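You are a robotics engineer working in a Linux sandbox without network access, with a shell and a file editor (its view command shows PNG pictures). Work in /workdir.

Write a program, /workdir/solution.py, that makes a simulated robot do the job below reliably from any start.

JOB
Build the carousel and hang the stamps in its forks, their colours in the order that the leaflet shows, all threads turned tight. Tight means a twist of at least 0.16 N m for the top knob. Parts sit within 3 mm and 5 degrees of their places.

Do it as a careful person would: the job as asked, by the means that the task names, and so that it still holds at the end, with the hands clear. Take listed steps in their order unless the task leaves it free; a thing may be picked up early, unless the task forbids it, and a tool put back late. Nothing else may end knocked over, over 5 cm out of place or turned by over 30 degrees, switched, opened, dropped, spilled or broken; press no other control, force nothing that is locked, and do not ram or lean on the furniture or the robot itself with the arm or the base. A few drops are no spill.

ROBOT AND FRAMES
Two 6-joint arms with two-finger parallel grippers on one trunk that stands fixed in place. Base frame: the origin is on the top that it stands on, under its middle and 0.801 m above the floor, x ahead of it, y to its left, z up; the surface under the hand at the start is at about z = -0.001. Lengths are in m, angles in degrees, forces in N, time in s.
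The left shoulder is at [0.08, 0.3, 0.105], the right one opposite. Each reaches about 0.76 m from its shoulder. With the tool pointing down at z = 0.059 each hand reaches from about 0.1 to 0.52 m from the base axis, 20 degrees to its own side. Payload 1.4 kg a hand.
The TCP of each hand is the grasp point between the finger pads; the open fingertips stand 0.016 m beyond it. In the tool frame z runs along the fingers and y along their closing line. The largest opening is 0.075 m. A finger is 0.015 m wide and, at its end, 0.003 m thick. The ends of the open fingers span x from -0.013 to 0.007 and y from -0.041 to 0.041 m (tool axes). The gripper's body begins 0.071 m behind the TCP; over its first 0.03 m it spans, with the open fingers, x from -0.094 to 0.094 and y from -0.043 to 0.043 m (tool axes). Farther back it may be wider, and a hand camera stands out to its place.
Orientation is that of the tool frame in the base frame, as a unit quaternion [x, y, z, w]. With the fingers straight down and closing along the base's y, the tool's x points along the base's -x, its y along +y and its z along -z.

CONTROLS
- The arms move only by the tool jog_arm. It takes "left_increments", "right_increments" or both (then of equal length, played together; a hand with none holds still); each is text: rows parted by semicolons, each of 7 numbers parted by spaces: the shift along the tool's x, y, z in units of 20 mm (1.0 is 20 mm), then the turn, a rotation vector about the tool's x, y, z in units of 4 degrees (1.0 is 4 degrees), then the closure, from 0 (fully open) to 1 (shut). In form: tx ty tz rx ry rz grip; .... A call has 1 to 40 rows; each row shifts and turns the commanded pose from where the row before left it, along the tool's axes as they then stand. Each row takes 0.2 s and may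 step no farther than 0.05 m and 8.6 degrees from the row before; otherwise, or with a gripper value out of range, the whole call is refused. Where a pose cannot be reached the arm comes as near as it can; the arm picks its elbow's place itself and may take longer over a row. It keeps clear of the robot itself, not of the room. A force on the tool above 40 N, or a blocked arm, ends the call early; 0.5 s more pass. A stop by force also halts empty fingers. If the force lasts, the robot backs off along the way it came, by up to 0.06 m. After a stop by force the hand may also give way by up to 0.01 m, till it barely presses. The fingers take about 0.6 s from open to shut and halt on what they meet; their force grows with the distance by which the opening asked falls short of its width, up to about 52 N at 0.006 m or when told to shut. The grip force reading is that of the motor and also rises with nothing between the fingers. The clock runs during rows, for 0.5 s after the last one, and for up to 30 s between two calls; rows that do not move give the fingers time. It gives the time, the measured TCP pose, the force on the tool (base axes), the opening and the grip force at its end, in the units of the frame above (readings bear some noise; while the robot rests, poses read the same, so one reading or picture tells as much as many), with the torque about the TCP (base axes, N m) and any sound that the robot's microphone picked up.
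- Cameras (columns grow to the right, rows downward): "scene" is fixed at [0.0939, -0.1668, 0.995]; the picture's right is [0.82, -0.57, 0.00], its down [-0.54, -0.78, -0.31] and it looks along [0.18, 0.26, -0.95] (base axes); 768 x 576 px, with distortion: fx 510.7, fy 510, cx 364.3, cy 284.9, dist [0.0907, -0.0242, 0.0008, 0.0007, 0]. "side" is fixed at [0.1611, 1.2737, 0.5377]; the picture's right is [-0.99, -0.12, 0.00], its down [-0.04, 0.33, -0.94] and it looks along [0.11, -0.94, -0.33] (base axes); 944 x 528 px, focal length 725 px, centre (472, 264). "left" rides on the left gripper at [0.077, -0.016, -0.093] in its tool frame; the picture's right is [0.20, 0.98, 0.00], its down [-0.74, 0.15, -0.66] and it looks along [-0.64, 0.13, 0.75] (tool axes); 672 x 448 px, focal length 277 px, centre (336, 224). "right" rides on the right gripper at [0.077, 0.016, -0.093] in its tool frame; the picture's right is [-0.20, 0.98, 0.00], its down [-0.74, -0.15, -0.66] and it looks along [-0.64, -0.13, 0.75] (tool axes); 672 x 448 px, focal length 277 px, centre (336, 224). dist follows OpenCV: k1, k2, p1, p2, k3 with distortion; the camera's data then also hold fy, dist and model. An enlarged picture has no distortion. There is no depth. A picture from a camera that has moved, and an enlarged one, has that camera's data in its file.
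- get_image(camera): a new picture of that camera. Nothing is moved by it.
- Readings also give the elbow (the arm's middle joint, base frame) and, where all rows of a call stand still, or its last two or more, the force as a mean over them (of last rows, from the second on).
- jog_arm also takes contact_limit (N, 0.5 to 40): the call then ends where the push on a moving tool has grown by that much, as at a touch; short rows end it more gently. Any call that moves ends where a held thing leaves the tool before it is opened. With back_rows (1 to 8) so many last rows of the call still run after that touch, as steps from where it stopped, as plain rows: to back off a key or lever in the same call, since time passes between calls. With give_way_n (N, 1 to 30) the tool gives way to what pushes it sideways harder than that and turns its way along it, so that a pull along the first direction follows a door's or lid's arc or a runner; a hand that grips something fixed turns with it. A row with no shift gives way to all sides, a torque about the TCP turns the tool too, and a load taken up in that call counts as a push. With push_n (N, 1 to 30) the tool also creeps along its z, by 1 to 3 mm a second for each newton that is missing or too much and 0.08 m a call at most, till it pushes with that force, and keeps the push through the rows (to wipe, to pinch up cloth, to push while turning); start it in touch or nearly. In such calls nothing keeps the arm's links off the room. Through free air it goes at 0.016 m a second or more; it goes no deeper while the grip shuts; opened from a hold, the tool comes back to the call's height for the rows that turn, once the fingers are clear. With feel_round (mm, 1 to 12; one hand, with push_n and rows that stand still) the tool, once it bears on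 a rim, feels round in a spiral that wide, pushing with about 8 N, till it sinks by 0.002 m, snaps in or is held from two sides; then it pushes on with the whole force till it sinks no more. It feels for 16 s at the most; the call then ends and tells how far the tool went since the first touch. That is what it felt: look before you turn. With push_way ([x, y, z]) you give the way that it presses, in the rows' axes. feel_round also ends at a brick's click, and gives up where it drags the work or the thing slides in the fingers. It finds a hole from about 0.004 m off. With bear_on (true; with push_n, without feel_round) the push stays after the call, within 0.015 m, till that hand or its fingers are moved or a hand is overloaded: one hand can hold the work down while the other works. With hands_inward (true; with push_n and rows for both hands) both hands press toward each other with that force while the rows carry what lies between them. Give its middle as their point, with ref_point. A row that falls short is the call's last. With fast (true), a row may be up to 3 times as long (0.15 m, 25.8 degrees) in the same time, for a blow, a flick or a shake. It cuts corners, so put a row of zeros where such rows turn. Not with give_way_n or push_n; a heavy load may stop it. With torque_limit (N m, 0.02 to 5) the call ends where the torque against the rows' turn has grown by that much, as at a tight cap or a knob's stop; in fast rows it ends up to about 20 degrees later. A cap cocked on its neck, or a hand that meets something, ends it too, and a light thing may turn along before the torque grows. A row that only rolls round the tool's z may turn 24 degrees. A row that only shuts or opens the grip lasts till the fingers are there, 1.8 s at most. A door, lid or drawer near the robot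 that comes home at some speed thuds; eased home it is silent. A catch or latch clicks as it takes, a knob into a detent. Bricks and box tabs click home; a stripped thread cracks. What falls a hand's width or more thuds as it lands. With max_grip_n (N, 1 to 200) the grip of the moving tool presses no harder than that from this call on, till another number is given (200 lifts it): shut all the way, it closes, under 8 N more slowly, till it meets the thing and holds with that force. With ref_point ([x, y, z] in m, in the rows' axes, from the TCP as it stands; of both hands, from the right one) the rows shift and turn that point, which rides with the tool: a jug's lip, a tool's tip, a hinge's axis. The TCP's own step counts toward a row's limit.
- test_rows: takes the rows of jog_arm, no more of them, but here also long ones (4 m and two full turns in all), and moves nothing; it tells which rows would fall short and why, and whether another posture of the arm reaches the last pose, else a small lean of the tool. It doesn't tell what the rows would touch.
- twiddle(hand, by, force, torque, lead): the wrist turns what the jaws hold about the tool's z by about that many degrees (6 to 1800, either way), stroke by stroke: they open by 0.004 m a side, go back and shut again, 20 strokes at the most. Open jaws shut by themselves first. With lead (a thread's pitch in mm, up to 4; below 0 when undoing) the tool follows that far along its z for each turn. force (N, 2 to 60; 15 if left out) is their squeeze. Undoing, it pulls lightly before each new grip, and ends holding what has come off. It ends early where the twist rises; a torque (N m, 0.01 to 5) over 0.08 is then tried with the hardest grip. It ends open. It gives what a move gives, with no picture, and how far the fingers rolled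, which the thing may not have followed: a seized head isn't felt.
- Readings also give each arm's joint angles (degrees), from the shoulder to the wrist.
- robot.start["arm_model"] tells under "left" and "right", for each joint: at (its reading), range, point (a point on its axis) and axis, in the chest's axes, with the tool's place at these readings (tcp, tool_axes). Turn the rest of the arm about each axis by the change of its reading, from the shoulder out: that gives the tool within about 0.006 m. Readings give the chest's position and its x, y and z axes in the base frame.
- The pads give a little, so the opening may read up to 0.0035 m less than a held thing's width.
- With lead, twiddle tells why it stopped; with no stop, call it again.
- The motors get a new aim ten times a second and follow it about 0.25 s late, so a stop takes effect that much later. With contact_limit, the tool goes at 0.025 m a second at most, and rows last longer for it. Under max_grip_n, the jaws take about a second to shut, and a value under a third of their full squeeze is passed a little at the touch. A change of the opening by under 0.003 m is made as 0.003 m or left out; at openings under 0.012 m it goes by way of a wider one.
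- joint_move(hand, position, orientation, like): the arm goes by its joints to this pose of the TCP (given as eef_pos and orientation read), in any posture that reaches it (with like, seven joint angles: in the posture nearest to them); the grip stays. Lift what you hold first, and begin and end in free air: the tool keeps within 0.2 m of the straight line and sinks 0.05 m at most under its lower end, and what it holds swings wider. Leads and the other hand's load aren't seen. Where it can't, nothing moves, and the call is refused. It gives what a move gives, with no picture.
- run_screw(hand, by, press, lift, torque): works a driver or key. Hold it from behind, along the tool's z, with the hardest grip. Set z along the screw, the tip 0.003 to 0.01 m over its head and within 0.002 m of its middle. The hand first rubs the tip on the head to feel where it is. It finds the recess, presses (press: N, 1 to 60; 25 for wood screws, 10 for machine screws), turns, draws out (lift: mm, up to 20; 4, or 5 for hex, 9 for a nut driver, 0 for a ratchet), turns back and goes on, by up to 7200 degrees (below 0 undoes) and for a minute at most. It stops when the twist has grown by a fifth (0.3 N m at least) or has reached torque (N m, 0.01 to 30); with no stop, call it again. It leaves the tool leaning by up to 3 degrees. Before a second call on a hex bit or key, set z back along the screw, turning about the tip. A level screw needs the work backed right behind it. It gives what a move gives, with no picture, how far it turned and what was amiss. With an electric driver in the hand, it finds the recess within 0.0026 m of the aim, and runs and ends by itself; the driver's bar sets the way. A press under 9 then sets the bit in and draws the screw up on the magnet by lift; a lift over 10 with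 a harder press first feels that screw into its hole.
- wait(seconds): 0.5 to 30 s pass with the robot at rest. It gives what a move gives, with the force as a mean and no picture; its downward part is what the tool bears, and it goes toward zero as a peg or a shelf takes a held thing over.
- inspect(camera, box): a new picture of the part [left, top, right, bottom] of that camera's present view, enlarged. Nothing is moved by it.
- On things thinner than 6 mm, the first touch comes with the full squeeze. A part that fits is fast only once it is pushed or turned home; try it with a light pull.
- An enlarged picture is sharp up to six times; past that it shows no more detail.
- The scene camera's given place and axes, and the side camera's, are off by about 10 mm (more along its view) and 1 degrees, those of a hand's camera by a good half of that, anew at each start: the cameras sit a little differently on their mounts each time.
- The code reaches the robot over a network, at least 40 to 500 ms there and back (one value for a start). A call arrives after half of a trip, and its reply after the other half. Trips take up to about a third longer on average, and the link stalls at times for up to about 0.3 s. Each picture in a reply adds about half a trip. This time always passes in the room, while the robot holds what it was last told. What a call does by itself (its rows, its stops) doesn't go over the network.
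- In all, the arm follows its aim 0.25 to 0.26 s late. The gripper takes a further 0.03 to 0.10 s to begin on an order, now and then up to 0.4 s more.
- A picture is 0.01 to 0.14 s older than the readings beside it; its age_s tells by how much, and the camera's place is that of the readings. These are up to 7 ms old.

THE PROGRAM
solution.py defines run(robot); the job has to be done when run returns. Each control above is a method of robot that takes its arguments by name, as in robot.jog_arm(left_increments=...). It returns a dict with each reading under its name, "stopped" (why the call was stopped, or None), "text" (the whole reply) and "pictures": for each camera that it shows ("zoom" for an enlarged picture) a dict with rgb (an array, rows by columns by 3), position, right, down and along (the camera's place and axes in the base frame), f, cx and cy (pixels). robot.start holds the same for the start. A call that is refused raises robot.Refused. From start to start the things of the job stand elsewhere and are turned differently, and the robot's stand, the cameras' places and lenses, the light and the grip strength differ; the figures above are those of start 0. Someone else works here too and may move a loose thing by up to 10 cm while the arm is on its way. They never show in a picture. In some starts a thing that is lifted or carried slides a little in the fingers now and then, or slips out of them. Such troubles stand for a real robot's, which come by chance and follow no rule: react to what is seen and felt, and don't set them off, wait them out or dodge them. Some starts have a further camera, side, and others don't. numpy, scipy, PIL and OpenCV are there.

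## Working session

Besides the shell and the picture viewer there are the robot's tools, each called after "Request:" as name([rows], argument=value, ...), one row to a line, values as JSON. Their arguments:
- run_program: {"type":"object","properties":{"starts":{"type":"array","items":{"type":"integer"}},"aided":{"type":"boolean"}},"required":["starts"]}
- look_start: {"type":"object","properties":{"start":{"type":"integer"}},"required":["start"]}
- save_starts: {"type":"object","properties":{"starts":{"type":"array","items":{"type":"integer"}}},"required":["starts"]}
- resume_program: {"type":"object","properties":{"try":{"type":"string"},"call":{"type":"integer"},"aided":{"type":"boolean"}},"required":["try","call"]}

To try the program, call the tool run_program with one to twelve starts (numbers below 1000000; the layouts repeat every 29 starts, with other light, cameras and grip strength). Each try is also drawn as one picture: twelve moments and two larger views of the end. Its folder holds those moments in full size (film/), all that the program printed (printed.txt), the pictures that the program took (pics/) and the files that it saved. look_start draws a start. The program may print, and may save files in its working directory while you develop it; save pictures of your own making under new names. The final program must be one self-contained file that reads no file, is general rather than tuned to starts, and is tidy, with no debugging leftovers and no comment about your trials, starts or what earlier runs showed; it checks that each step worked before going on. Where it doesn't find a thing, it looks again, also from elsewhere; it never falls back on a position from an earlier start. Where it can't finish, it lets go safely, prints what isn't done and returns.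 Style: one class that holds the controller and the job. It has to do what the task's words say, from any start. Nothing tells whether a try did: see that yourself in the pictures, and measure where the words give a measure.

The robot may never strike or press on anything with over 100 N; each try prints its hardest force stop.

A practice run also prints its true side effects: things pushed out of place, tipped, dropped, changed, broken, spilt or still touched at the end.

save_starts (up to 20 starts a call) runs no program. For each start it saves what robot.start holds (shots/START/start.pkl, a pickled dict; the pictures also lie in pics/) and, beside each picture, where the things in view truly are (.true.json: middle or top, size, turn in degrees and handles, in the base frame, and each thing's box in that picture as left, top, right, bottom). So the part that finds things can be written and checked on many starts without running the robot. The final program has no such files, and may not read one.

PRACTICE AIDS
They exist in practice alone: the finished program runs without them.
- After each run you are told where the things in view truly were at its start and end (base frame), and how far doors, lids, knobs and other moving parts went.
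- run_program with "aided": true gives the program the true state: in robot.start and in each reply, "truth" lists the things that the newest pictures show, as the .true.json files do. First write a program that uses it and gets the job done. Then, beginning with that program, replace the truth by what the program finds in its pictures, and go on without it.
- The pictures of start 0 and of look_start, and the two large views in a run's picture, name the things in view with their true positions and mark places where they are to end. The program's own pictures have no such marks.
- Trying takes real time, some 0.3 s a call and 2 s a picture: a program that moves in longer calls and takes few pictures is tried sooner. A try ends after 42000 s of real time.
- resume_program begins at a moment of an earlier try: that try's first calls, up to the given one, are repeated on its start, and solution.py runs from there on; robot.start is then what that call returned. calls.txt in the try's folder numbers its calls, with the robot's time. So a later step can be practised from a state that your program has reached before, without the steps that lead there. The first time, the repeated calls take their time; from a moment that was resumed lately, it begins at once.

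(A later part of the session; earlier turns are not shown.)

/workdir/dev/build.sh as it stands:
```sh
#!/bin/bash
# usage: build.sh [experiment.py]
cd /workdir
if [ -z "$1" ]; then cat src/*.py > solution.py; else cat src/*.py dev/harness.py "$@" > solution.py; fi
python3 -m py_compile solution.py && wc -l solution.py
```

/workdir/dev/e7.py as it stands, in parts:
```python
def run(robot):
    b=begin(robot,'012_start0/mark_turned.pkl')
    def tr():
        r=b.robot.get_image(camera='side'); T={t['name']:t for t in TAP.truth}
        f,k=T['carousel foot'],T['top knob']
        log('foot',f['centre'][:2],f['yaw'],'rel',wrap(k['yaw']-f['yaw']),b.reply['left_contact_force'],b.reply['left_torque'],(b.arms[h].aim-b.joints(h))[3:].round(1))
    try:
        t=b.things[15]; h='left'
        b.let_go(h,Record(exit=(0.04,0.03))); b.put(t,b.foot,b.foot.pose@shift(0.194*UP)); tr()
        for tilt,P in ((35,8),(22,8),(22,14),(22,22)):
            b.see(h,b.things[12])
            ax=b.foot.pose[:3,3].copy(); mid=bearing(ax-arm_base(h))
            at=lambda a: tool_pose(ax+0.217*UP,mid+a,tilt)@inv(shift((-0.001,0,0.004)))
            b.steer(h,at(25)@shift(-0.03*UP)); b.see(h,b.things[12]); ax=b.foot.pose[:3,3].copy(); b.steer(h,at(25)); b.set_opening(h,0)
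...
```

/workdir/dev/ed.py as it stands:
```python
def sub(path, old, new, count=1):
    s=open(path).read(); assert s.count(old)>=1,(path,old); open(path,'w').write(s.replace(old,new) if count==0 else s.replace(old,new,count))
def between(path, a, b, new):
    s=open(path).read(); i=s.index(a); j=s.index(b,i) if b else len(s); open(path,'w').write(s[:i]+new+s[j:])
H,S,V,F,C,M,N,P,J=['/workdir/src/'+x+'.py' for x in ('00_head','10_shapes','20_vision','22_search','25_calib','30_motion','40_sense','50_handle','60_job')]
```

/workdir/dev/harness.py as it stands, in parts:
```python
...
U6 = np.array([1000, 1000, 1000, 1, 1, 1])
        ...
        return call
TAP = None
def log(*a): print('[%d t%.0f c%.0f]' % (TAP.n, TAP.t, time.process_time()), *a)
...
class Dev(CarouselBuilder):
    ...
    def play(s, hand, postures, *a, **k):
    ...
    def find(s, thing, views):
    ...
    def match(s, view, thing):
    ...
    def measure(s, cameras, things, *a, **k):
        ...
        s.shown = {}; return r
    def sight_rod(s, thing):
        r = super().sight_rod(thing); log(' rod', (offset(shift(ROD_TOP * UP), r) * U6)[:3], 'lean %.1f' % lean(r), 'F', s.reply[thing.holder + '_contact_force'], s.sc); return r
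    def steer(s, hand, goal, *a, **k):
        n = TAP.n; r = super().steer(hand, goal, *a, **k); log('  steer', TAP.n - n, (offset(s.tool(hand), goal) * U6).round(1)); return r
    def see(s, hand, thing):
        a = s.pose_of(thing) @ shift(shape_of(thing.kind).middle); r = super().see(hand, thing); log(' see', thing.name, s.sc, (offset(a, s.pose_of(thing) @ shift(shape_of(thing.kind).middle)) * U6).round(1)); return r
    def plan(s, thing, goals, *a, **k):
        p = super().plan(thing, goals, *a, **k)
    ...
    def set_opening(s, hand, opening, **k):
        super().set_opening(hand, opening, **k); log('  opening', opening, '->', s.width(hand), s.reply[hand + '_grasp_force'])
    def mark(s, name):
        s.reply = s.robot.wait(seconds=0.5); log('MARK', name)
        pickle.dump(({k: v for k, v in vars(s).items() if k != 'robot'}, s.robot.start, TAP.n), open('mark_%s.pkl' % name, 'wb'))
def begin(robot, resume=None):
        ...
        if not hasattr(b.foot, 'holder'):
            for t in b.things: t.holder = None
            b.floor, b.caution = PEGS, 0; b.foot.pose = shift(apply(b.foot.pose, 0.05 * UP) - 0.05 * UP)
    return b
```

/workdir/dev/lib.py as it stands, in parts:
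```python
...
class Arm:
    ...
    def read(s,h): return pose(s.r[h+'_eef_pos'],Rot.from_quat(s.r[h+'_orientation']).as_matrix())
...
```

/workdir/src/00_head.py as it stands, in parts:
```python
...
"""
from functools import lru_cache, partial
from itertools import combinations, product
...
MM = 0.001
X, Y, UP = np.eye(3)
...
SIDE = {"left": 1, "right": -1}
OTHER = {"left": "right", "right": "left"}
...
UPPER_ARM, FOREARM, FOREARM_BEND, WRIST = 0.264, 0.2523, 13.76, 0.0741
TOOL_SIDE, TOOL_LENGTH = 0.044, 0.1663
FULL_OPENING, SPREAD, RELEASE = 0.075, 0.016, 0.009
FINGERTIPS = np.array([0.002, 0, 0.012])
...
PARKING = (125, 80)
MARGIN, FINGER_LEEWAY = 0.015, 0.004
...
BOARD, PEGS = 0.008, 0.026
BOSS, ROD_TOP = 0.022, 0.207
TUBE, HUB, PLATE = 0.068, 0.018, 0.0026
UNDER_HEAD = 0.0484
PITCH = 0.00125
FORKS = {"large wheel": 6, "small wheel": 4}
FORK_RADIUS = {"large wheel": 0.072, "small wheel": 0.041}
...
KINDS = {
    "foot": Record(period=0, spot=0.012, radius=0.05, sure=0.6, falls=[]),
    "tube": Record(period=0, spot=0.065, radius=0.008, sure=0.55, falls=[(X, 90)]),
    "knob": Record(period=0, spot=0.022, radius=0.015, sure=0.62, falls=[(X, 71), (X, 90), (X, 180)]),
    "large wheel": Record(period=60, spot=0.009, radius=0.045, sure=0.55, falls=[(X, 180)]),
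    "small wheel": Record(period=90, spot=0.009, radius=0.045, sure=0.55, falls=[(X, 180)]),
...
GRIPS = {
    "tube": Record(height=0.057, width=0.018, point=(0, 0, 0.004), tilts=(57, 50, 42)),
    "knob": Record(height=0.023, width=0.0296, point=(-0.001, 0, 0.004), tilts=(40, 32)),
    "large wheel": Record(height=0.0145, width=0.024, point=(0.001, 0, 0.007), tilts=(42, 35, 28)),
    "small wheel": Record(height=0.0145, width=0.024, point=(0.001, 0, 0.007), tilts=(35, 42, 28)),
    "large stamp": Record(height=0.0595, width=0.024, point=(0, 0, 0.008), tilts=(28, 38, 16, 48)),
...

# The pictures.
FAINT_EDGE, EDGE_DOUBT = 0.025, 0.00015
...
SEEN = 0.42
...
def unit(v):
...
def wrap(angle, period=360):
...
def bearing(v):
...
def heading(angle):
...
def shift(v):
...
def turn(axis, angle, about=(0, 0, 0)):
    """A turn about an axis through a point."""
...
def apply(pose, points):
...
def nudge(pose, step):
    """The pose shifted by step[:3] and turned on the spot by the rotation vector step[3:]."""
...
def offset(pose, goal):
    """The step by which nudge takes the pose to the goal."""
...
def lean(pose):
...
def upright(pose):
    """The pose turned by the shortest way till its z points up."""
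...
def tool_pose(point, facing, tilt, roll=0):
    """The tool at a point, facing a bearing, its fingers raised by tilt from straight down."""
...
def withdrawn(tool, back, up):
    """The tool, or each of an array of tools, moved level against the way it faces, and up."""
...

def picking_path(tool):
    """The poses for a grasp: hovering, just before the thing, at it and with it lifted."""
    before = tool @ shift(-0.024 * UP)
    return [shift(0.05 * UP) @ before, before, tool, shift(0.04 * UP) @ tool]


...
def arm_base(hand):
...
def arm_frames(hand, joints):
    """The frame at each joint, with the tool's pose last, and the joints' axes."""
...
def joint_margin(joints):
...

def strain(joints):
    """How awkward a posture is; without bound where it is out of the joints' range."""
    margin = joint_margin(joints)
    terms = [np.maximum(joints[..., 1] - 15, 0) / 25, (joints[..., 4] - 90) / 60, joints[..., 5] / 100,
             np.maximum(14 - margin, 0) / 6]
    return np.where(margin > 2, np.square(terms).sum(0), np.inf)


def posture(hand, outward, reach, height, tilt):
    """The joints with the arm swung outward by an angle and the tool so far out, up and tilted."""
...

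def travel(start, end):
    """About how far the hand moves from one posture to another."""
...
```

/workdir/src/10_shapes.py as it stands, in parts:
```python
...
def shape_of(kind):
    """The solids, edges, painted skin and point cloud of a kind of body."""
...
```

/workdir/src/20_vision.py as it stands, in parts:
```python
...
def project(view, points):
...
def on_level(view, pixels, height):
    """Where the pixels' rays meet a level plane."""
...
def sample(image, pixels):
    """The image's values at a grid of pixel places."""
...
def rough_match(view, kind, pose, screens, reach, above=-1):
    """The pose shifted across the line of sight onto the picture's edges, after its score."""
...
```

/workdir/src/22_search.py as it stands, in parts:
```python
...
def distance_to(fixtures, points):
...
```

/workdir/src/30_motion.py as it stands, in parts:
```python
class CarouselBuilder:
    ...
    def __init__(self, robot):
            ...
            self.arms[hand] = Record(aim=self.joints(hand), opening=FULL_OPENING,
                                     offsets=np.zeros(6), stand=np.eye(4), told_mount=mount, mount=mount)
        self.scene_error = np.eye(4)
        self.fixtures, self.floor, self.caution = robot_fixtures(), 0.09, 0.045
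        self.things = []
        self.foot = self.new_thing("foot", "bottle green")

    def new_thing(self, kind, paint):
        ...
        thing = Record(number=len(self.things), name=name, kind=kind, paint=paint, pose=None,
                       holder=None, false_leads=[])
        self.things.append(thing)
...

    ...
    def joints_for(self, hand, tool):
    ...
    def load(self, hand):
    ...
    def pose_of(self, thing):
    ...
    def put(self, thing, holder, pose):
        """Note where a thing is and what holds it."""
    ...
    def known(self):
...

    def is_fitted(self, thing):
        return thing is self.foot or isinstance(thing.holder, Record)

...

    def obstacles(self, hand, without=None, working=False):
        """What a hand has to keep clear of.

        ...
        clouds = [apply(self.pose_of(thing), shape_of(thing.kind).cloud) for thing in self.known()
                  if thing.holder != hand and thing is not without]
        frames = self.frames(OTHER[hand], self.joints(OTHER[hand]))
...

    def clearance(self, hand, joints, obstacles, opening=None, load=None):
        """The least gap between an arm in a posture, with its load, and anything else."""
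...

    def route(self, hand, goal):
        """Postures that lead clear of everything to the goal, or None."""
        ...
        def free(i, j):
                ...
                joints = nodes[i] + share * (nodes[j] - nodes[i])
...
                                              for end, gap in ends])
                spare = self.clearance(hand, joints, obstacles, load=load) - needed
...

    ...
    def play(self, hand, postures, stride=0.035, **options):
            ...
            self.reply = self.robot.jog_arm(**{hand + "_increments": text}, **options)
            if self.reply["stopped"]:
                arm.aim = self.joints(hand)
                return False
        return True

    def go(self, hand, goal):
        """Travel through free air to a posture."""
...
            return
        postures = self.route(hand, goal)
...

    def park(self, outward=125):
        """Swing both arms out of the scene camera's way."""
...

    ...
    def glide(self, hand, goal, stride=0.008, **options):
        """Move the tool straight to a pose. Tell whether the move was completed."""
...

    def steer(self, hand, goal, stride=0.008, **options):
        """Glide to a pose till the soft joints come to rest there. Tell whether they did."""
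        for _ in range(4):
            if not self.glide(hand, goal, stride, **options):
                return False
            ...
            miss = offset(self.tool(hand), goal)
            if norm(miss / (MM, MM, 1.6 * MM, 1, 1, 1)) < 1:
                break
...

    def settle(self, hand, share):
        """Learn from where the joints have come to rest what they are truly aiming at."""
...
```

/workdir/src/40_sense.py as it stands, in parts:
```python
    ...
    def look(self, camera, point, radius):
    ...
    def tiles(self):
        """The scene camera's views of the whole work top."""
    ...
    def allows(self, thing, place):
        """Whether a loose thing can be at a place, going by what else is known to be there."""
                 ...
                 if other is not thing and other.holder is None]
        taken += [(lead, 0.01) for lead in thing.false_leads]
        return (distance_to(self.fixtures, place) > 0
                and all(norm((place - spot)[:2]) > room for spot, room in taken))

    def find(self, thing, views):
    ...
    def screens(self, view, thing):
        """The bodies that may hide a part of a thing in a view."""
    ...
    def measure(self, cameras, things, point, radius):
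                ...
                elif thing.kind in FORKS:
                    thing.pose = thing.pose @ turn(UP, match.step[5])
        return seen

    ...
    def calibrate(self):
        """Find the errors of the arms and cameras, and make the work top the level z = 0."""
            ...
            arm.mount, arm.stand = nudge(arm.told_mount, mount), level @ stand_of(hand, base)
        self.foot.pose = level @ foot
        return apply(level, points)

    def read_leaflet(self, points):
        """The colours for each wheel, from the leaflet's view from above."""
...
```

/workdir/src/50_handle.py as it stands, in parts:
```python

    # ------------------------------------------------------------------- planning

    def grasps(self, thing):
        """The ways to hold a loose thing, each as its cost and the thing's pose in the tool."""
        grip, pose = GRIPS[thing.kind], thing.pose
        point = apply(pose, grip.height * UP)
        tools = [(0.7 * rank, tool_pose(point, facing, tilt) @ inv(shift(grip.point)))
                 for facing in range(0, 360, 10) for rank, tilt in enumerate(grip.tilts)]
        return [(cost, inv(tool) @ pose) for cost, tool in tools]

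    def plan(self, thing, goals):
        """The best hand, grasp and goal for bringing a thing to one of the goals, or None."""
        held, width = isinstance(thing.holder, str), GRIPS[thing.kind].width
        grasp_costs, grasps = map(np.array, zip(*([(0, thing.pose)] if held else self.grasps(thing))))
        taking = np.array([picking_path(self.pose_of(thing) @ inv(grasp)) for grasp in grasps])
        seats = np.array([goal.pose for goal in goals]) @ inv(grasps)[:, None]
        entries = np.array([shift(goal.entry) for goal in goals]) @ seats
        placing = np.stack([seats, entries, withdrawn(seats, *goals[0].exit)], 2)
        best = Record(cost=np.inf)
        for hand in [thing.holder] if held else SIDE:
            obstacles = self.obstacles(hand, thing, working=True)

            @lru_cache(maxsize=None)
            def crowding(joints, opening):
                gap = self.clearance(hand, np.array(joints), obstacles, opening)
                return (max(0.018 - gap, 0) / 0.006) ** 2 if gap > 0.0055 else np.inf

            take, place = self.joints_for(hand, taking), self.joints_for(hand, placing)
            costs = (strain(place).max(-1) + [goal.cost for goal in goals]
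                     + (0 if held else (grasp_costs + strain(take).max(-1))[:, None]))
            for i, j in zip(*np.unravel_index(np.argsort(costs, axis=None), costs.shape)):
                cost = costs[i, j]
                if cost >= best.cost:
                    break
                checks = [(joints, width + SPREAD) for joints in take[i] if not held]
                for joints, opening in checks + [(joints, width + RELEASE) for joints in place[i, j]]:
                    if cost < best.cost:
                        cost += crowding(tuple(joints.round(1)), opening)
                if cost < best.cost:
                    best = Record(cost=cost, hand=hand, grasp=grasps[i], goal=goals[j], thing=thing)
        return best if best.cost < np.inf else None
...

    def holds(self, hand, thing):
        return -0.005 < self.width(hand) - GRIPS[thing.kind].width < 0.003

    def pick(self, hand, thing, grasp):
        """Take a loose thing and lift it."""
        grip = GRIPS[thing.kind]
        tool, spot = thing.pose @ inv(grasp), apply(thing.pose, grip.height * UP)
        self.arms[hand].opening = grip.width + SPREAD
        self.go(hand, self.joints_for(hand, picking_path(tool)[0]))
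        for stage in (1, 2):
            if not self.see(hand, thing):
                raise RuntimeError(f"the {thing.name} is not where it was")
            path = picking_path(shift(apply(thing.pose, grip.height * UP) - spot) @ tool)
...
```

```bash
cd /workdir && python3 - <<'EOF'
exec(open('dev/ed.py').read())
# ---- head
sub(H,'TOOL_SIDE, TOOL_LENGTH = 0.044, 0.1663','TOOL_SIDE, TOOL_LENGTH = 0.044, 0.1663\nSTIFFNESS = np.array([5, 5, 5, 0.24, 0.24, 0.24])  # N m for each degree')
sub(H,'PITCH = 0.00125','''PITCH, TIGHT = 0.00125, 0.16
STACK = {"tube": TUBE, "large wheel": HUB, "small wheel": HUB, "knob": 0}
STEPS = (["tube", "large wheel"] + ["large stamp"] * 6 + ["tube", "small wheel", "knob"]
         + ["small stamp"] * 4)''')
sub(H,'''def picking_path(tool):
    """The poses for a grasp: hovering, just before the thing, at it and with it lifted."""
    before = tool @ shift(-0.024 * UP)
    return [shift(0.05 * UP) @ before, before, tool, shift(0.04 * UP) @ tool]''','''def picking_path(tool):
    """The tool's poses for a grasp: hovering over all that stands, before the thing and at it."""
    before = tool @ shift(-0.024 * UP)
    return [shift(np.clip(0.14 - before[2, 3], 0.01, 0.06) * UP) @ before, before, tool]''')
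sub(H,'''def travel(start, end):''','''def pressing(hand, joints, force):
    """The aim at which the soft joints stay in a posture and press straight down with a force."""
    frames, axes = arm_frames(hand, joints)
    return joints - force * np.cross(axes, frames[-1, :3, 3] - frames[:6, :3, 3])[:, 2] / STIFFNESS


def travel(start, end):''')
# ---- motion
sub(M,'stand=np.eye(4), told_mount=mount, mount=mount)','stand=np.eye(4), told_mount=mount,\n                                     mount=mount, way_out=[])')
sub(M,'        self.things = []\n','        self.things, self.order, self.tight = [], {}, False\n')
sub(M,'def obstacles(self, hand, without=None,','def obstacles(self, hand, without=(),')
sub(M,'thing is not without','thing not in without')
sub(M,'''    def is_fitted(self, thing):''','''    def part(self, kind):
        return next(thing for thing in self.things if thing.kind == kind)

    def held_by(self, holder):
        return [thing for thing in self.things if thing.holder == holder]

    def is_fitted(self, thing):''')
sub(M,'def route(self, hand, goal):','def route(self, hand, goal, margin=MARGIN):')
sub(M,'''                needed = min([MARGIN] + [gap - 1.5 * MM + 0.2 * travel(end, joints)
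                                              for end, gap in ends])''','''                needed = min([margin] + [gap - 1.5 * MM + margin * travel(end, joints) / 0.075
                                         for end, gap in ends])''')
sub(M,'''            if self.reply["stopped"]:
                arm.aim = self.joints(hand)
                return False
        return True
''','''            if self.reply["stopped"]:
                arm.aim = self.joints(hand)
                break
        thing = self.load(hand)
        if thing and not self.holds(hand, thing):
            self.release(hand)
            raise RuntimeError(f"the {thing.name} slipped out of the fingers")
        return not self.reply["stopped"]
''')
between(M,'    def go(','    def park','''    def back_out(self, hand):
        """Leave a narrow place by the way that was noted on going in."""
        arm = self.arms[hand]
        while arm.way_out:
            self.glide(hand, arm.way_out.pop(0), 0.006)

    def go(self, hand, goal):
        """Travel through free air to a posture."""
        self.back_out(hand)
        if travel(self.arms[hand].aim, goal) < 0.004:
            return
        postures = self.route(hand, goal) or self.route(hand, goal, MARGIN / 3)
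        if postures is None:
            raise RuntimeError(f"the {hand} arm has no free way")
        if not self.play(hand, postures):
            raise RuntimeError(f"the {hand} arm was stopped: {self.reply['stopped']}")
        self.settle(hand, 0.7)

''')
open(M,'a').write('''
    def holds(self, hand, thing):
        return -0.007 < self.width(hand) - GRIPS[thing.kind].width < 0.004

    def release(self, hand):
        """Open the fingers a little, and leave the load where it is."""
        thing = self.load(hand)
        if thing:
            self.put(thing, None, self.pose_of(thing))
            self.arms[hand].way_out = []
            self.set_opening(hand, GRIPS[thing.kind].width + RELEASE)
''')
open(P,'w').write('''
    # ------------------------------------------------------------------- planning

    def grasps(self, thing):
        """The ways to hold a thing, each as its cost, the tool's pose and the thing's pose in it."""
        grip, pose, ways = GRIPS[thing.kind], self.pose_of(thing), []
        if isinstance(thing.holder, str):
            return [(0, self.tool(thing.holder), thing.pose)]
        for pose in [pose] + [pose @ turn(X, 180, TUBE / 2 * UP)] * (thing.kind == "tube"):
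            facings, tilts, point = range(0, 360, 10), grip.tilts, grip.point
            if 40 < lean(pose) < 140:
                facings, tilts, point = bearing(pose[:3, 2]) + np.array([0, 180]), LYING_TILTS, 0.008 * UP
            if lean(pose) < 140 or thing.kind != "tube":
                for facing, (rank, tilt) in product(facings, enumerate(tilts)):
                    tool = tool_pose(apply(pose, grip.height * UP), facing, tilt) @ inv(shift(point))
                    ways.append((0.7 * rank, tool, inv(tool) @ pose))
        return ways

    def stack_height(self):
        return BOSS + sum(STACK[thing.kind] for thing in self.held_by(self.foot))

    def rod_goals(self, thing):
        """Where a part may be let go on the rod: as low as the gripper's body allows."""
        height, period = self.stack_height(), KINDS[thing.kind].period or 10
        falls = [ROD_TOP - 0.004 - height] if thing.kind == "knob" else np.arange(0.001, 0.056, 0.006)
        first = bearing(self.foot.pose[:3, 3] - arm_base("left")) + period / 2
        return [Record(pose=shift(self.foot.pose[:3, 3] + (height + fall) * UP) @ turn(UP, first + yaw),
                       cost=fall / 0.01 + abs(wrap(yaw, period)) / 10, spin=0,
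                       entry=(ROD_TOP + 0.018 - height - fall) * UP, exit=(0.06, 0.005))
                for yaw in range(0, 360, 10) for fall in falls if height + fall < ROD_TOP - 0.003]

    def fork_goals(self, stamp):
        """Where a stamp may be hung, each with the spin that its wheel needs beforehand."""
        wheel = self.part(stamp.kind.replace("stamp", "wheel"))
        colours, period = self.order[wheel.kind], KINDS[wheel.kind].period
        forks, spins, goals = range(0, 360, period), [0], []
        for other in self.held_by(wheel):
            steps = colours.index(stamp.paint) - colours.index(other.paint)
            forks, spins = [other.fork + steps * period], range(-150, 181, 30)
        for fork, spin, side in product(forks, spins, (90, -90)):
            seat = turn(UP, fork) @ shift((FORK_RADIUS[wheel.kind], 0, PLATE - UNDER_HEAD)) @ turn(UP, side)
            frame = upright(self.pose_of(wheel)) @ turn(UP, spin)
            goals.append(Record(pose=frame @ seat, cost=5 * bool(spin) + abs(spin) / 40, spin=spin,
                                entry=0.034 * frame[:3, :3] @ heading(fork) + RAISED * UP,
                                exit=(0.025, 0.03), wheel=wheel, fork=fork, seat=seat))
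        return goals

    def goals(self, thing):
        return self.rod_goals(thing) if thing.kind in STACK else self.fork_goals(thing)

    def plan(self, thing, goals):
        """The best hand, grasp and goal for bringing a thing to one of the goals, or None."""
        held, width = isinstance(thing.holder, str), GRIPS[thing.kind].width
        grasp_costs, tools, grasps = map(np.array, zip(*self.grasps(thing)))
        taking = np.array([picking_path(tool) for tool in tools])
        seats = np.array([goal.pose for goal in goals]) @ inv(grasps)[:, None]
        entries = np.array([shift(goal.entry) for goal in goals]) @ seats
        placing = np.stack([seats, entries, withdrawn(seats, *goals[0].exit)], 2)
        spinning = next(([goal.wheel] + self.held_by(goal.wheel) for goal in goals if goal.spin), [])
        best = Record(cost=np.inf)
        for hand in [thing.holder] if held else [hand for hand in SIDE if not self.load(hand)]:
            obstacles = [self.obstacles(hand, [thing] + others, True) for others in ([], spinning)]

            @lru_cache(maxsize=None)
            def crowding(joints, opening, spun):
                gap = self.clearance(hand, np.array(joints), obstacles[spun], width + opening)
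                return (max(0.018 - gap, 0) / 0.007) ** 2 if gap > 0.0055 else np.inf

            take, place = self.joints_for(hand, taking), self.joints_for(hand, placing)
            costs = (strain(place, 4 * held).max(-1) + [goal.cost for goal in goals]
                     + (0 if held else (grasp_costs + strain(take).max(-1))[:, None]))
            for i, j in zip(*np.unravel_index(np.argsort(costs, axis=None), costs.shape)):
                cost = costs[i, j]
                if cost >= best.cost:
                    break
                checks = [(joints, SPREAD, False) for joints in take[i] if not held]
                checks += [(joints, RELEASE, bool(goals[j].spin)) for joints in place[i, j]]
                for joints, opening, spun in checks:
                    if cost < best.cost:
                        cost += crowding(tuple(joints.round(1)), opening, spun)
                if cost < best.cost:
                    best = Record(cost=cost, hand=hand, thing=thing, tool=tools[i], grasp=grasps[i],
                                  goal=goals[j])
        return best if best.cost < np.inf else None

    # -------------------------------------------------------------------- picking

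    def see(self, hand, thing):
        """Measure a thing with a hand's camera. Tell whether it was there."""
        shape = shape_of(thing.kind)
        point = apply(self.pose_of(thing), shape.middle)
        return bool(self.measure([hand], [thing], point, min(shape.size + 0.018, 0.075)))

    def pick(self, plan, lift=0.04):
        """Take a thing as planned and lift it."""
        hand, thing, arm, grip = plan.hand, plan.thing, self.arms[plan.hand], GRIPS[plan.thing.kind]
        self.rest(OTHER[hand])
        self.back_out(hand)
        arm.opening = grip.width + SPREAD
        self.go(hand, self.joints_for(hand, picking_path(plan.tool)[0]))
        self.put(thing, None, plan.tool @ plan.grasp)
        spot = apply(thing.pose, grip.height * UP)
        for stage in (1, 2):
            if not self.see(hand, thing):
                thing.misses.append(apply(thing.pose, KINDS[thing.kind].spot * UP))
                raise RuntimeError(f"the {thing.name} is not where it was")
            path = picking_path(shift(apply(thing.pose, grip.height * UP) - spot) @ plan.tool)
            arm.way_out = path[stage - 1::-1]
            if not self.steer(hand, path[stage], slack=3 - stage):
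                raise RuntimeError(f"the hand met something on its way to the {thing.name}")
        self.set_opening(hand, 0)
        if not self.holds(hand, thing):
            self.set_opening(hand, max(grip.width, self.width(hand)) + SPREAD)
            raise RuntimeError(f"the fingers missed the {thing.name}")
        self.put(thing, hand, thing.pose)
        thing.misses, arm.way_out = [], [shift(lift * UP) @ path[2]]
        self.back_out(hand)
        if not self.see(hand, thing):
            raise RuntimeError(f"the {thing.name} lies askew in the fingers")

    def let_go(self, hand, goal):
        self.release(hand)
        self.arms[hand].way_out = [withdrawn(self.tool(hand), *goal.exit)]
        self.back_out(hand)

    @contextmanager
    def placing(self, thing, goal):
        """Carry a thing to a goal's entry, and let go at the end, also where it slipped in by itself."""
        hand = thing.holder
        self.rest(OTHER[hand])
        self.go(hand, self.joints_for(hand, shift(goal.entry) @ goal.pose @ inv(thing.pose)))
        try:
            yield hand
        except RuntimeError:
            if self.load(hand):
                raise
        self.let_go(hand, goal)

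    # ------------------------------------------------------------ parts on the rod

    def watch(self, hand, point):
        """Bring a free hand's camera to where it sees a point from nearby."""
        outward = SIDE[hand] * bearing(point - arm_base(hand))
        obstacles, distance = self.obstacles(hand), norm((point - arm_base(hand))[:2])
        self.arms[hand].opening = FULL_OPENING
        for gap, aside, tilt in product((0.15, 0.19, 0.23, 0.11), (0, 15, -15, 30), (48, 40, 32)):
            joints = posture(hand, outward + aside, max(distance - gap, 0.15), point[2] + 0.035, tilt)
            if joint_margin(joints) > 4 and self.clearance(hand, joints, obstacles) > 0.035:
                return self.go(hand, joints)

    def on_axis(self, thing, height):
        """The tool's pose that holds its load on the rod's axis at a height."""
        on_foot = upright(inv(self.foot.pose) @ self.pose_of(thing))
        on_foot[:3, 3] = height * UP
        return self.foot.pose @ on_foot @ inv(thing.pose)

    def sight_rod(self, cameras, thing, height):
        """Measure a part against the rod at about a height; return its pose in the foot's frame."""
        near = [other for other in self.held_by(self.foot)
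                if other.pose[2, 3] + STACK[other.kind] > max(height - 0.04, self.stack_height() - MM)]
        seen = self.measure(cameras, [thing, self.foot] + near, apply(self.foot.pose, height * UP), 0.052)
        if thing not in seen or len(seen) < 2:
            raise RuntimeError(f"the {thing.name} is not seen at the rod")
        return inv(self.foot.pose) @ self.pose_of(thing)

    def centre_over_rod(self, hand, thing):
        """Bring a held part's bore right over the rod's top."""
        for number in range(8):
            seen = self.sight_rod([hand, OTHER[hand]], thing, ROD_TOP + 0.006)
            if number and norm(seen[:2, 3]) < (0.7 + 0.1 * number) * MM and lean(seen) < 1.2:
                return
            self.steer(hand, self.on_axis(thing, ROD_TOP + 0.005), 0.003)
        raise RuntimeError(f"the {thing.name} does not come to rest over the rod")

    def slide_on(self, thing, goal):
        """Put a held part over the rod and let it down to its place."""
        height, low = self.stack_height(), goal.pose[2, 3] - self.foot.pose[2, 3]
        with self.placing(thing, goal) as hand:
            cameras = [hand, OTHER[hand]]
            self.watch(OTHER[hand], apply(self.foot.pose, ROD_TOP * UP))
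            self.centre_over_rod(hand, thing)
            self.arms[hand].way_out = [shift(0.012 * UP) @ self.tool(hand)]
            self.glide(hand, self.on_axis(thing, max(low, ROD_TOP - 0.008)), 0.002, contact_limit=18)
            seen = self.sight_rod(cameras, thing, ROD_TOP)
            if seen[2, 3] > max(low, ROD_TOP - 0.007) + 0.003 or norm(seen[:2, 3]) > 0.0025:
                raise RuntimeError(f"the {thing.name} did not go over the rod")
            if not any(self.glide(hand, self.on_axis(thing, low), 0.005, contact_limit=22) for _ in range(6)):
                if self.pose_of(thing)[2, 3] > goal.pose[2, 3] + 0.015:
                    raise RuntimeError(f"the {thing.name} sticks on the rod")
        if thing.kind == "knob":
            height = ROD_TOP - 0.005
        seat = upright(inv(self.foot.pose) @ thing.pose)
        seat[:3, 3] = height * UP
        thing.pose = self.foot.pose @ seat
        seen = self.sight_rod(cameras, thing, height + STACK[thing.kind])
        if norm(seen[:2, 3]) > 0.004 or abs(seen[2, 3] - height) > 0.006:
            raise RuntimeError(f"the {thing.name} is not in its place")
        thing.holder, thing.pose = self.foot, seat

    # ------------------------------------------------------------------- the knob

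    def at_knob(self, facing, tilt):
        point = apply(self.pose_of(self.part("knob")), GRIPS["knob"].height * UP)
        return tool_pose(point, facing, tilt) @ inv(shift(GRIPS["knob"].point))

    def best_stroke(self):
        """The hand, the tilt and the clockwise facings of the longest stroke on the knob."""
        strokes = []
        for hand, tilt in product(SIDE, (28, 34, 40, 46)):
            obstacles = self.obstacles(hand, [self.part("knob")], True)
            middle, facings = bearing(self.foot.pose[:3, 3] - arm_base(hand)), set()
            for way in (1, -1):
                for facing in middle + way * np.arange(0, 61, 7.5):
                    joints = self.joints_for(hand, self.at_knob(facing, tilt))
                    if joint_margin(joints) < 8 or self.clearance(hand, joints, obstacles, 0.04) < 0.012:
                        break
                    facings.add(facing)
            reach = norm(self.foot.pose[:3, 3] - arm_base(hand))
            strokes.append((len(facings) - tilt / 20 - 5 * reach, hand, tilt, sorted(facings)[::-1]))
        _, hand, tilt, facings = max(strokes)
        if len(facings) < 5:
            raise RuntimeError("the knob cannot be reached for turning")
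        return hand, tilt, facings

    def thread_left(self, hand):
        """Measure the carousel's place, and how high the knob still stands over the small wheel."""
        knob, wheel = self.part("knob"), self.part("small wheel")
        seat = knob.pose
        self.put(knob, None, self.pose_of(knob))
        seen = self.measure([hand], [knob, wheel], apply(self.foot.pose, 0.195 * UP), 0.055)
        height = (inv(self.foot.pose) @ knob.pose)[2, 3]
        knob.holder, knob.pose = self.foot, seat
        if len(seen) < 2:
            raise RuntimeError("the knob is not seen on the rod")
        seat[2, 3] = height
        return height - self.stack_height()

    def stroke(self, hand, tilt, facings, push, rows):
        """Grip the knob and turn it, pressing down so that the foot stays put.

        Return the twists that were read, one for every so many rows.
        """
        knob, twists = self.part("knob"), []
        self.steer(hand, self.at_knob(facings[0], tilt), slack=1.4)
        self.set_opening(hand, 0)
        gripped = self.holds(hand, knob)
        postures = [self.joints_for(hand, self.at_knob(facing, tilt)) for facing in facings]
        if gripped:
            self.play(hand, [pressing(hand, postures[0], push)], 0.005)
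            for first in range(1, len(postures), rows):
                self.play(hand, [pressing(hand, joints, push) for joints in postures[first:first + rows]], 0.06)
                twists.append(self.reply[hand + "_torque"][2])
            self.play(hand, postures[-1:], 0.005)
        self.set_opening(hand, GRIPS["knob"].width + SPREAD)
        if not gripped:
            raise RuntimeError("the fingers missed the knob")
        return twists

    def screw_down(self):
        """Turn the knob home, stroke by stroke, till it takes well over the twist asked for."""
        hand, tilt, facings = self.best_stroke()
        arm, running = self.arms[hand], []
        self.rest(OTHER[hand])
        arm.opening = GRIPS["knob"].width + SPREAD
        self.go(hand, self.joints_for(hand, self.at_knob(facings[0], tilt) @ shift(-0.03 * UP)))
        for number in range(70):
            left = self.thread_left(hand)
            if len(running) > 3 and running[-1] > np.percentile(running, 40) + 0.75 * TIGHT:
                slowly = np.linspace(facings[0], facings[0] - 18, 7)
                twist = np.median(self.stroke(hand, tilt, slowly, 11, 1)[2:]) - np.percentile(running, 40)
                self.glide(hand, self.at_knob(facings[0], tilt))
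                if twist > 1.6 * TIGHT:
                    self.tight = left < 0.002
                    break
            running += self.stroke(hand, tilt, facings, 6, len(facings) if left > 0.0015 else 4)
            self.play(hand, [self.joints_for(hand, self.at_knob(facing, tilt)) for facing in facings[::-1]], 0.06)
        self.glide(hand, withdrawn(self.tool(hand), 0.04, 0.015))
        if not self.tight:
            raise RuntimeError("the knob does not go tight")

    # ------------------------------------------------------------------ the stamps

    def at_fork(self, stamp, goal, out, up):
        """The tool's pose that holds a stamp so far outside and above its seat."""
        wheel = self.pose_of(goal.wheel)
        head = upright(wheel @ goal.seat @ shift(UNDER_HEAD * UP))
        away = out * unit(wheel[:3, :3] @ heading(goal.fork) * (1, 1, 0)) + up * UP
        return shift(away) @ head @ shift(-UNDER_HEAD * UP) @ inv(stamp.pose)

    def sight_fork(self, hand, stamp, goal):
        """Measure a stamp against its wheel, and return the step from its seat to where it is."""
        seat = goal.seat @ shift(UNDER_HEAD * UP)
        point = (apply(self.pose_of(stamp), 0.036 * UP) * 2 + self.pose_of(goal.wheel)[:3, 3]) / 3
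        if len(self.measure([hand], [stamp, goal.wheel], point, 0.07)) < 2:
            raise RuntimeError(f"the {stamp.name} is not seen at the {goal.wheel.name}")
        return offset(seat, inv(self.pose_of(goal.wheel)) @ self.pose_of(stamp) @ shift(UNDER_HEAD * UP))

    def lower_into_fork(self, hand, stamp, goal):
        self.arms[hand].way_out = [self.at_fork(stamp, goal, out, RAISED) for out in (0, 0.034)]
        self.sight_fork(hand, stamp, goal)
        self.steer(hand, self.at_fork(stamp, goal, 0, 0.003), 0.003)
        self.glide(hand, self.at_fork(stamp, goal, 0, 0.0005), 0.002)

    def confirm_hung(self, hand, stamp, goal):
        """Check that a stamp hangs in its fork, and note whether it needs setting straight."""
        miss = self.sight_fork(hand, stamp, goal)
        if norm(miss[:3]) > 0.016:
            raise RuntimeError(f"the {stamp.name} is not in its fork")
        self.put(stamp, goal.wheel, stamp.pose)
        stamp.fork, stamp.askew = goal.fork, norm(miss[:3]) > 0.0023 or norm(miss[3:]) > 4

    def hang(self, stamp, goal):
        """Slide a held stamp's neck into its fork from outside, and let its head down on it."""
        with self.placing(stamp, goal) as hand:
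            for _ in range(2):
                self.sight_fork(hand, stamp, goal)
                self.steer(hand, self.at_fork(stamp, goal, 0.025, RAISED), 0.004)
            self.arms[hand].way_out = [self.tool(hand)]
            self.glide(hand, self.at_fork(stamp, goal, 0.001, RAISED), 0.003)
            self.lower_into_fork(hand, stamp, goal)
        self.confirm_hung(hand, stamp, goal)

    def lead_round(self, stamps, spin):
        """Take one of the hanging stamps, spin its wheel by it and set it straight in its fork."""
        plans = [self.plan(stamp, [goal for goal in self.fork_goals(stamp) if goal.spin == spin])
                 for stamp in stamps]
        plan = min(filter(None, plans), key=lambda plan: plan.cost, default=None)
        if plan is None:
            return False
        hand, stamp, goal = plan.hand, plan.thing, plan.goal
        self.pick(plan, 0.005)
        start, axis = self.tool(hand), self.foot.pose[:3, 3]
        self.play(hand, [self.joints_for(hand, turn(UP, angle, axis) @ start)
                         for angle in np.linspace(0, spin, abs(spin) // 3 + 1)])
        goal.wheel.pose = turn(UP, spin) @ goal.wheel.pose
        self.lower_into_fork(hand, stamp, goal)
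        self.let_go(hand, goal)
        self.confirm_hung(hand, stamp, goal)
        return True

    # ------------------------------------------------------------- setting aside

    def free_places(self, thing):
        """Places on the work top that look flat and have room, the best first."""
        size = shape_of(thing.kind).size
        grid = np.array(list(product(np.arange(0.14, 0.42, 0.02), np.arange(-0.42, 0.5, 0.02), [0.0])))
        tree = cKDTree(np.vstack([apply(self.pose_of(other), shape_of(other.kind).cloud)[:, :2]
                                  for other in self.known() if other is not thing]))
        room = np.minimum(tree.query(grid[:, :2])[0], distance_to(self.fixtures, grid)) - size
        costs = np.maximum(0.1 - room, 0) / 0.03 + norm(grid - (0.27, 0, 0), axis=1) / 0.15
        self.park()
        view = self.look("scene", np.array([0.28, 0.04, 0]), 0.5)
        reach = 2 * int((size + 0.012) * view.f / view.distance) + 1
        contrast = cv2.dilate(np.sqrt(view.tensor[..., 2]), cv2.getStructuringElement(cv2.MORPH_ELLIPSE, (reach, reach)))
        costs += np.minimum(sample(contrast, project(view, grid)[None])[0], 0.12) / 0.02
        places = []
        for place in grid[room > 0.025][np.argsort(costs[room > 0.025])]:
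            if all(norm(place - other) > 0.1 for other in places):
                places.append(place)
        return places[:5]

    def set_aside(self, thing, to_be_fitted):
        """Put a thing down elsewhere, if asked so that it can be fitted from there."""
        pose, holder, shape = self.pose_of(thing), thing.holder, shape_of(thing.kind)
        rests = [turn(axis, angle) for axis, angle in [(X, 0)] + KINDS[thing.kind].falls]
        downs = [apply(turn(UP, yaw), rest[2, :3]) for rest in rests
                 for yaw in range(0, 360, KINDS[thing.kind].period or 2)]
        up = pose[:3, :3] @ max(downs, key=lambda way: way @ pose[2, :3])
        rest = turn(np.cross(up, UP), np.degrees(np.arccos(min(up[2], 1)))) @ pose
        rest = shift(-np.r_[apply(rest, shape.middle)[:2], apply(rest, shape.cloud)[:, 2].min()]) @ rest
        for place in self.free_places(thing):
            goals = []
            for yaw in range(0, 360, 30):
                self.put(thing, None, shift(place + BOARD * UP) @ turn(UP, yaw) @ rest)
                onward = self.plan(thing, self.goals(thing)) if to_be_fitted else Record(cost=0)
                goals.append(Record(pose=thing.pose, cost=onward.cost if onward else 40, spin=0,
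                                    entry=0.04 * UP, exit=(0.015, 0.04)))
            self.put(thing, holder, pose)
            plan = self.plan(thing, goals)
            if plan:
                if not holder:
                    self.pick(plan)
                with self.placing(thing, plan.goal) as hand:
                    for height in np.arange(0.005, -0.013, -0.002):
                        tool = shift(height * UP) @ plan.goal.pose @ inv(thing.pose)
                        self.glide(hand, tool, 0.005)
                        if self.tool(hand)[2, 3] > tool[2, 3] + 0.002:
                            break
                return True
        return False
''')
open(J,'w').write('''
    # --------------------------------------------------------------------- the job

    def prepare(self):
        """Calibrate, read the leaflet and find the kit."""
        self.order = self.read_leaflet(self.calibrate())
        for wheel, colours in self.order.items():
            for colour in colours:
                self.new_thing(wheel.replace("wheel", "stamp"), colour)
        for kind, paint in PARTS:
            self.new_thing(kind, paint)
        self.take_stock()
        self.floor, self.caution = PEGS, 0

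    def find_carousel(self):
        """Find the carousel anew, as it may have been moved."""
        view = self.look("scene", self.foot.pose[:3, 3], 0.22)
        pose = rough_match(view, "foot", self.foot.pose, self.screens(view, self.foot), 0.12)[1]
        before = self.foot.pose
        self.foot.pose = shift(on_level(view, project(view, pose[:3, 3]), 0))
        if self.match(view, self.foot).score < SEEN:
            self.foot.pose = before

    def take_stock(self):
        """Find the carousel and all loose things anew."""
        missing = [thing for thing in self.things if thing.holder is None and thing is not self.foot]
        for outward in PARKING:
            self.park(outward)
            views = self.tiles()
            self.find_carousel()
            for thing in missing:
                thing.pose = None
            missing = [thing for thing in missing if not self.find(thing, views)]
            if not missing:
                return

    def steps_left(self):
        steps = list(STEPS)
        for thing in self.things:
            if isinstance(thing.holder, Record):
                steps.remove(thing.kind)
        return steps

    def fit_one(self, kind):
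        """Take the next action that brings a thing of a kind nearer to its place."""
        things = [thing for thing in self.known() if thing.kind == kind and not self.is_fitted(thing)]
        loads = list(filter(None, map(self.load, SIDE)))
        if not things:
            raise RuntimeError(f"a {kind} is nowhere to be seen")
        plans = [self.plan(thing, self.goals(thing)) for thing in loads or things if thing in things]
        plan = min(filter(None, plans), key=lambda plan: plan.cost, default=None)
        if plan is None:
            if not any(self.set_aside(thing, thing in things) for thing in loads or things):
                raise RuntimeError(f"the {things[0].name} cannot be brought to its place")
        elif plan.goal.spin:
            spins = [int(np.clip(plan.goal.spin, -most, most)) for most in (90, 60, 30)]
            if not any(self.lead_round(self.held_by(plan.goal.wheel), spin) for spin in spins):
                raise RuntimeError(f"the {plan.goal.wheel.name} cannot be turned")
        elif not loads:
            self.pick(plan)
        elif kind in STACK:
            self.slide_on(plan.thing, plan.goal)
        else:
            self.hang(plan.thing, plan.goal)

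    def act(self):
        """Take the next action. Tell whether there was anything left to do."""
        askew = [thing for thing in self.things if thing.askew and thing.rounds < 3]
        if askew:
            askew[0].rounds += 1
            self.lead_round(askew[:1], 0)
        elif self.is_fitted(self.part("knob")) and not self.tight:
            self.screw_down()
        elif self.steps_left():
            self.fit_one(self.steps_left()[0])
        else:
            return False
        return True

    def build(self):
        """Work through the leaflet's steps, taking stock after anything that goes wrong."""
        actions, upset = Counter(), False
        while max(actions.values(), default=0) < PATIENCE:
            actions[len(self.steps_left())] += 1
            try:
                if upset:
                    self.take_stock()
                upset = False
                if not self.act():
                    return
            except RuntimeError as trouble:
                print(f"Looking again: {trouble}.")
                upset = True
''')
sub(H,'from functools','from collections import Counter\nfrom contextlib import contextmanager\nfrom functools')
sub(H,'# The pictures.','LYING_TILTS = (-12, -20, -3, 10, 25)\nRAISED = 0.009\nPATIENCE = 16\n\n# The pictures.')
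sub(H,'STACK = ','''PARTS = [("large wheel", "bottle green"), ("small wheel", "bottle green"), ("tube", "steel"),
         ("tube", "steel"), ("knob", "black")]
STACK = ''')
sub(H,'''def strain(joints):''','def strain(joints, leeway=0):')
sub(H,'margin = joint_margin(joints)\n','margin = joint_margin(joints) + leeway\n')
sub(H,'margin > 2,','margin > 5,')
sub(M,'holder=None, false_leads=[])','holder=None, fork=None, askew=False, rounds=0, misses=[])')
sub(N,'''        taken += [(lead, 0.01) for lead in thing.false_leads]
        return (distance_to(self.fixtures, place) > 0
''','''        return (distance_to(self.fixtures, place) > 0
                and sum(norm((place - miss)[:2]) < 0.012 for miss in thing.misses) < 2
''')
sub(M,'def steer(self, hand, goal, stride=0.008, **options):','def steer(self, hand, goal, stride=0.008, slack=1):')
sub(M,'self.glide(hand, goal, stride, **options):','self.glide(hand, goal, stride):')
sub(M,'1, 1, 1)) < 1:','1, 1, 1)) < slack:')
between('dev/harness.py','    def sight_rod','    def steer','''    def sight_rod(s, cams, thing, h):
        try: r = super().sight_rod(cams, thing, h)
        except RuntimeError: log(' rod unseen', s.sc); raise
        log(' rod', (r[:3, 3] * 1000).round(1), 'lean %.1f' % lean(r), s.sc); return r
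    def sight_fork(s, hand, stamp, goal):
        try: r = super().sight_fork(hand, stamp, goal)
        except RuntimeError: log(' fork unseen', s.sc); raise
        R = turn(UP, -goal.fork)[:3, :3]; log(' fork', (R @ r[:3] * 1000).round(1), (R @ r[3:]).round(1), s.sc); return r
    def thread_left(s, hand):
        a = s.foot.pose[:3, 3].copy(); r = super().thread_left(hand); s.tl = ('left %.1f' % (r * 1000), s.sc, ((s.foot.pose[:3, 3] - a) * 1000).round(1)); return r
    def stroke(s, hand, tilt, facings, *a):
        r = super().stroke(hand, tilt, facings, *a); log(' stroke', hand, tilt, round(facings[0] - facings[-1]), r, *s.tl); return r
    def act(s):
        if MARKS: s.mark('%04d' % (TAP.n + 1))
        if STOP and STOP(s): return False
        return super().act()
''')
sub('dev/harness.py','TAP = None','TAP = None; MARKS = True; STOP = None')
sub('dev/harness.py',"r = super().steer(hand, goal, *a, **k); log('  steer', TAP.n - n, (offset(s.tool(hand), goal) * U6).round(1)); return r","r = super().steer(hand, goal, *a, **k); print(TAP.n, 'steer', TAP.n - n, (offset(s.tool(hand), goal) * U6).round(1), file=open('match.txt', 'a')); return r")
between('dev/harness.py','    def plan(s','    def mark','''    def pick(s, p, *a):
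        a_, b = p.tool, p.goal.pose @ inv(p.grasp)
        log('PICK', p.thing.name, p.hand, 'cost %.1f' % p.cost, 'pick %.0f/%.0f place %.0f/%.0f' % (wrap(bearing(a_[:3, 1]) - 90), 180 - lean(a_), wrap(bearing(b[:3, 1]) - 90), 180 - lean(b)), (p.tool[:3, 3] * 1000).round(), (p.goal.pose[:3, 3] * 1000).round(), p.goal.spin)
        return super().pick(p, *a)
''')
sub('dev/harness.py',"; log('MARK', name)","; print(TAP.n, name, file=open('marks.txt', 'a'))")
sub('dev/harness.py',"    return b\n","""        for t in b.things:
            for k, v in dict(fork=None, askew=False, rounds=0, misses=[]).items(): vars(t).setdefault(k, v)
        for a in b.arms.values(): vars(a).setdefault('way_out', [])
    return b
""")
sub(N,"thing.pose = thing.pose @ turn(UP, match.step[5])","thing.pose = nudge(thing.pose, np.r_[0, 0, 0, match.step[3:]])")
sub(N,"self.foot.pose = level @ foot","self.foot.pose = shift((level @ foot)[:3, 3])")
open('dev/e8.py','w').write('''def run(robot):
    b=begin(robot,'007_start0/mark_survey.pkl')
    try: b.build(); log('LEFT',b.steps_left(),b.tight)
    except Exception: traceback.print_exc(file=sys.stdout)
''')
EOF
dev/build.sh dev/e8.py
```

```text
1980 solution.py
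```

Request:
resume_program(try="007_start0", call=114)

```text
start 0: the program ran to its end; ended at 1721 s after 1267 calls; force stops 0; side effects: stand stamp teal is still touched; picture: runs/017_start0/film.png
truly, at the start (base frame, m): carousel foot middle [0.381, 0.091, 0.102], turned 78.0 degrees; spacer tube middle [0.21, -0.082, 0.041], turned -9.0 degrees; large wheel middle [0.338, -0.091, 0.016], turned -101.0 degrees; office stamp middle [0.386, 0.31, 0.041], turned -101.0 degrees; office stamp middle [0.455, 0.359, 0.041], turned 15.0 degrees; office stamp middle [0.413, 0.451, 0.041], turned -101.0 degrees; office stamp middle [0.372, 0.477, 0.041], turned 75.0 degrees; office stamp middle [0.338, 0.337, 0.041], turned 78.0 degrees; office stamp middle [0.372, 0.239, 0.041], turned -101.0 degrees; spacer tube middle [0.229, -0.22, 0.041], turned -63.0 degrees; small wheel middle [0.337, -0.251, 0.016], turned -101.0 degrees; office stamp middle [0.404, 0.384, 0.041], turned -59.0 degrees; office stamp middle [0.333, 0.393, 0.041], turned -101.0 degrees; office stamp middle [0.435, 0.223, 0.041], turned -4.0 degrees; office stamp middle [0.443, 0.311, 0.041], turned -128.0 degrees; top knob middle [0.231, 0.126, 0.015], turned 153.0 degrees
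truly, at the end (base frame, m): carousel foot middle [0.384, 0.093, 0.102], turned 72.0 degrees; spacer tube middle [0.385, 0.093, 0.055], turned 12.0 degrees; large wheel middle [0.384, 0.092, 0.098], turned 21.0 degrees; office stamp middle [0.373, 0.021, 0.078], turned -10.0 degrees; office stamp middle [0.439, 0.047, 0.078], turned 50.0 degrees; office stamp middle [0.452, 0.118, 0.078], turned 112.0 degrees; office stamp middle [0.395, 0.163, 0.078], turned -7.0 degrees; office stamp middle [0.326, 0.137, 0.078], turned 52.0 degrees; office stamp middle [0.318, 0.065, 0.078], turned -69.0 degrees; spacer tube middle [0.384, 0.093, 0.141], turned -35.0 degrees; small wheel middle [0.385, 0.093, 0.184], turned -162.0 degrees; office stamp middle [0.373, 0.132, 0.164], turned -164.0 degrees; office stamp middle [0.346, 0.081, 0.164], turned 107.0 degrees; office stamp middle [0.124, 0.607, 0.175], turned 77.0 degrees; office stamp middle [0.426, 0.105, 0.164], turned 97.0 degrees; top knob middle [0.384, 0.093, 0.21], turned 134.0 degrees
```

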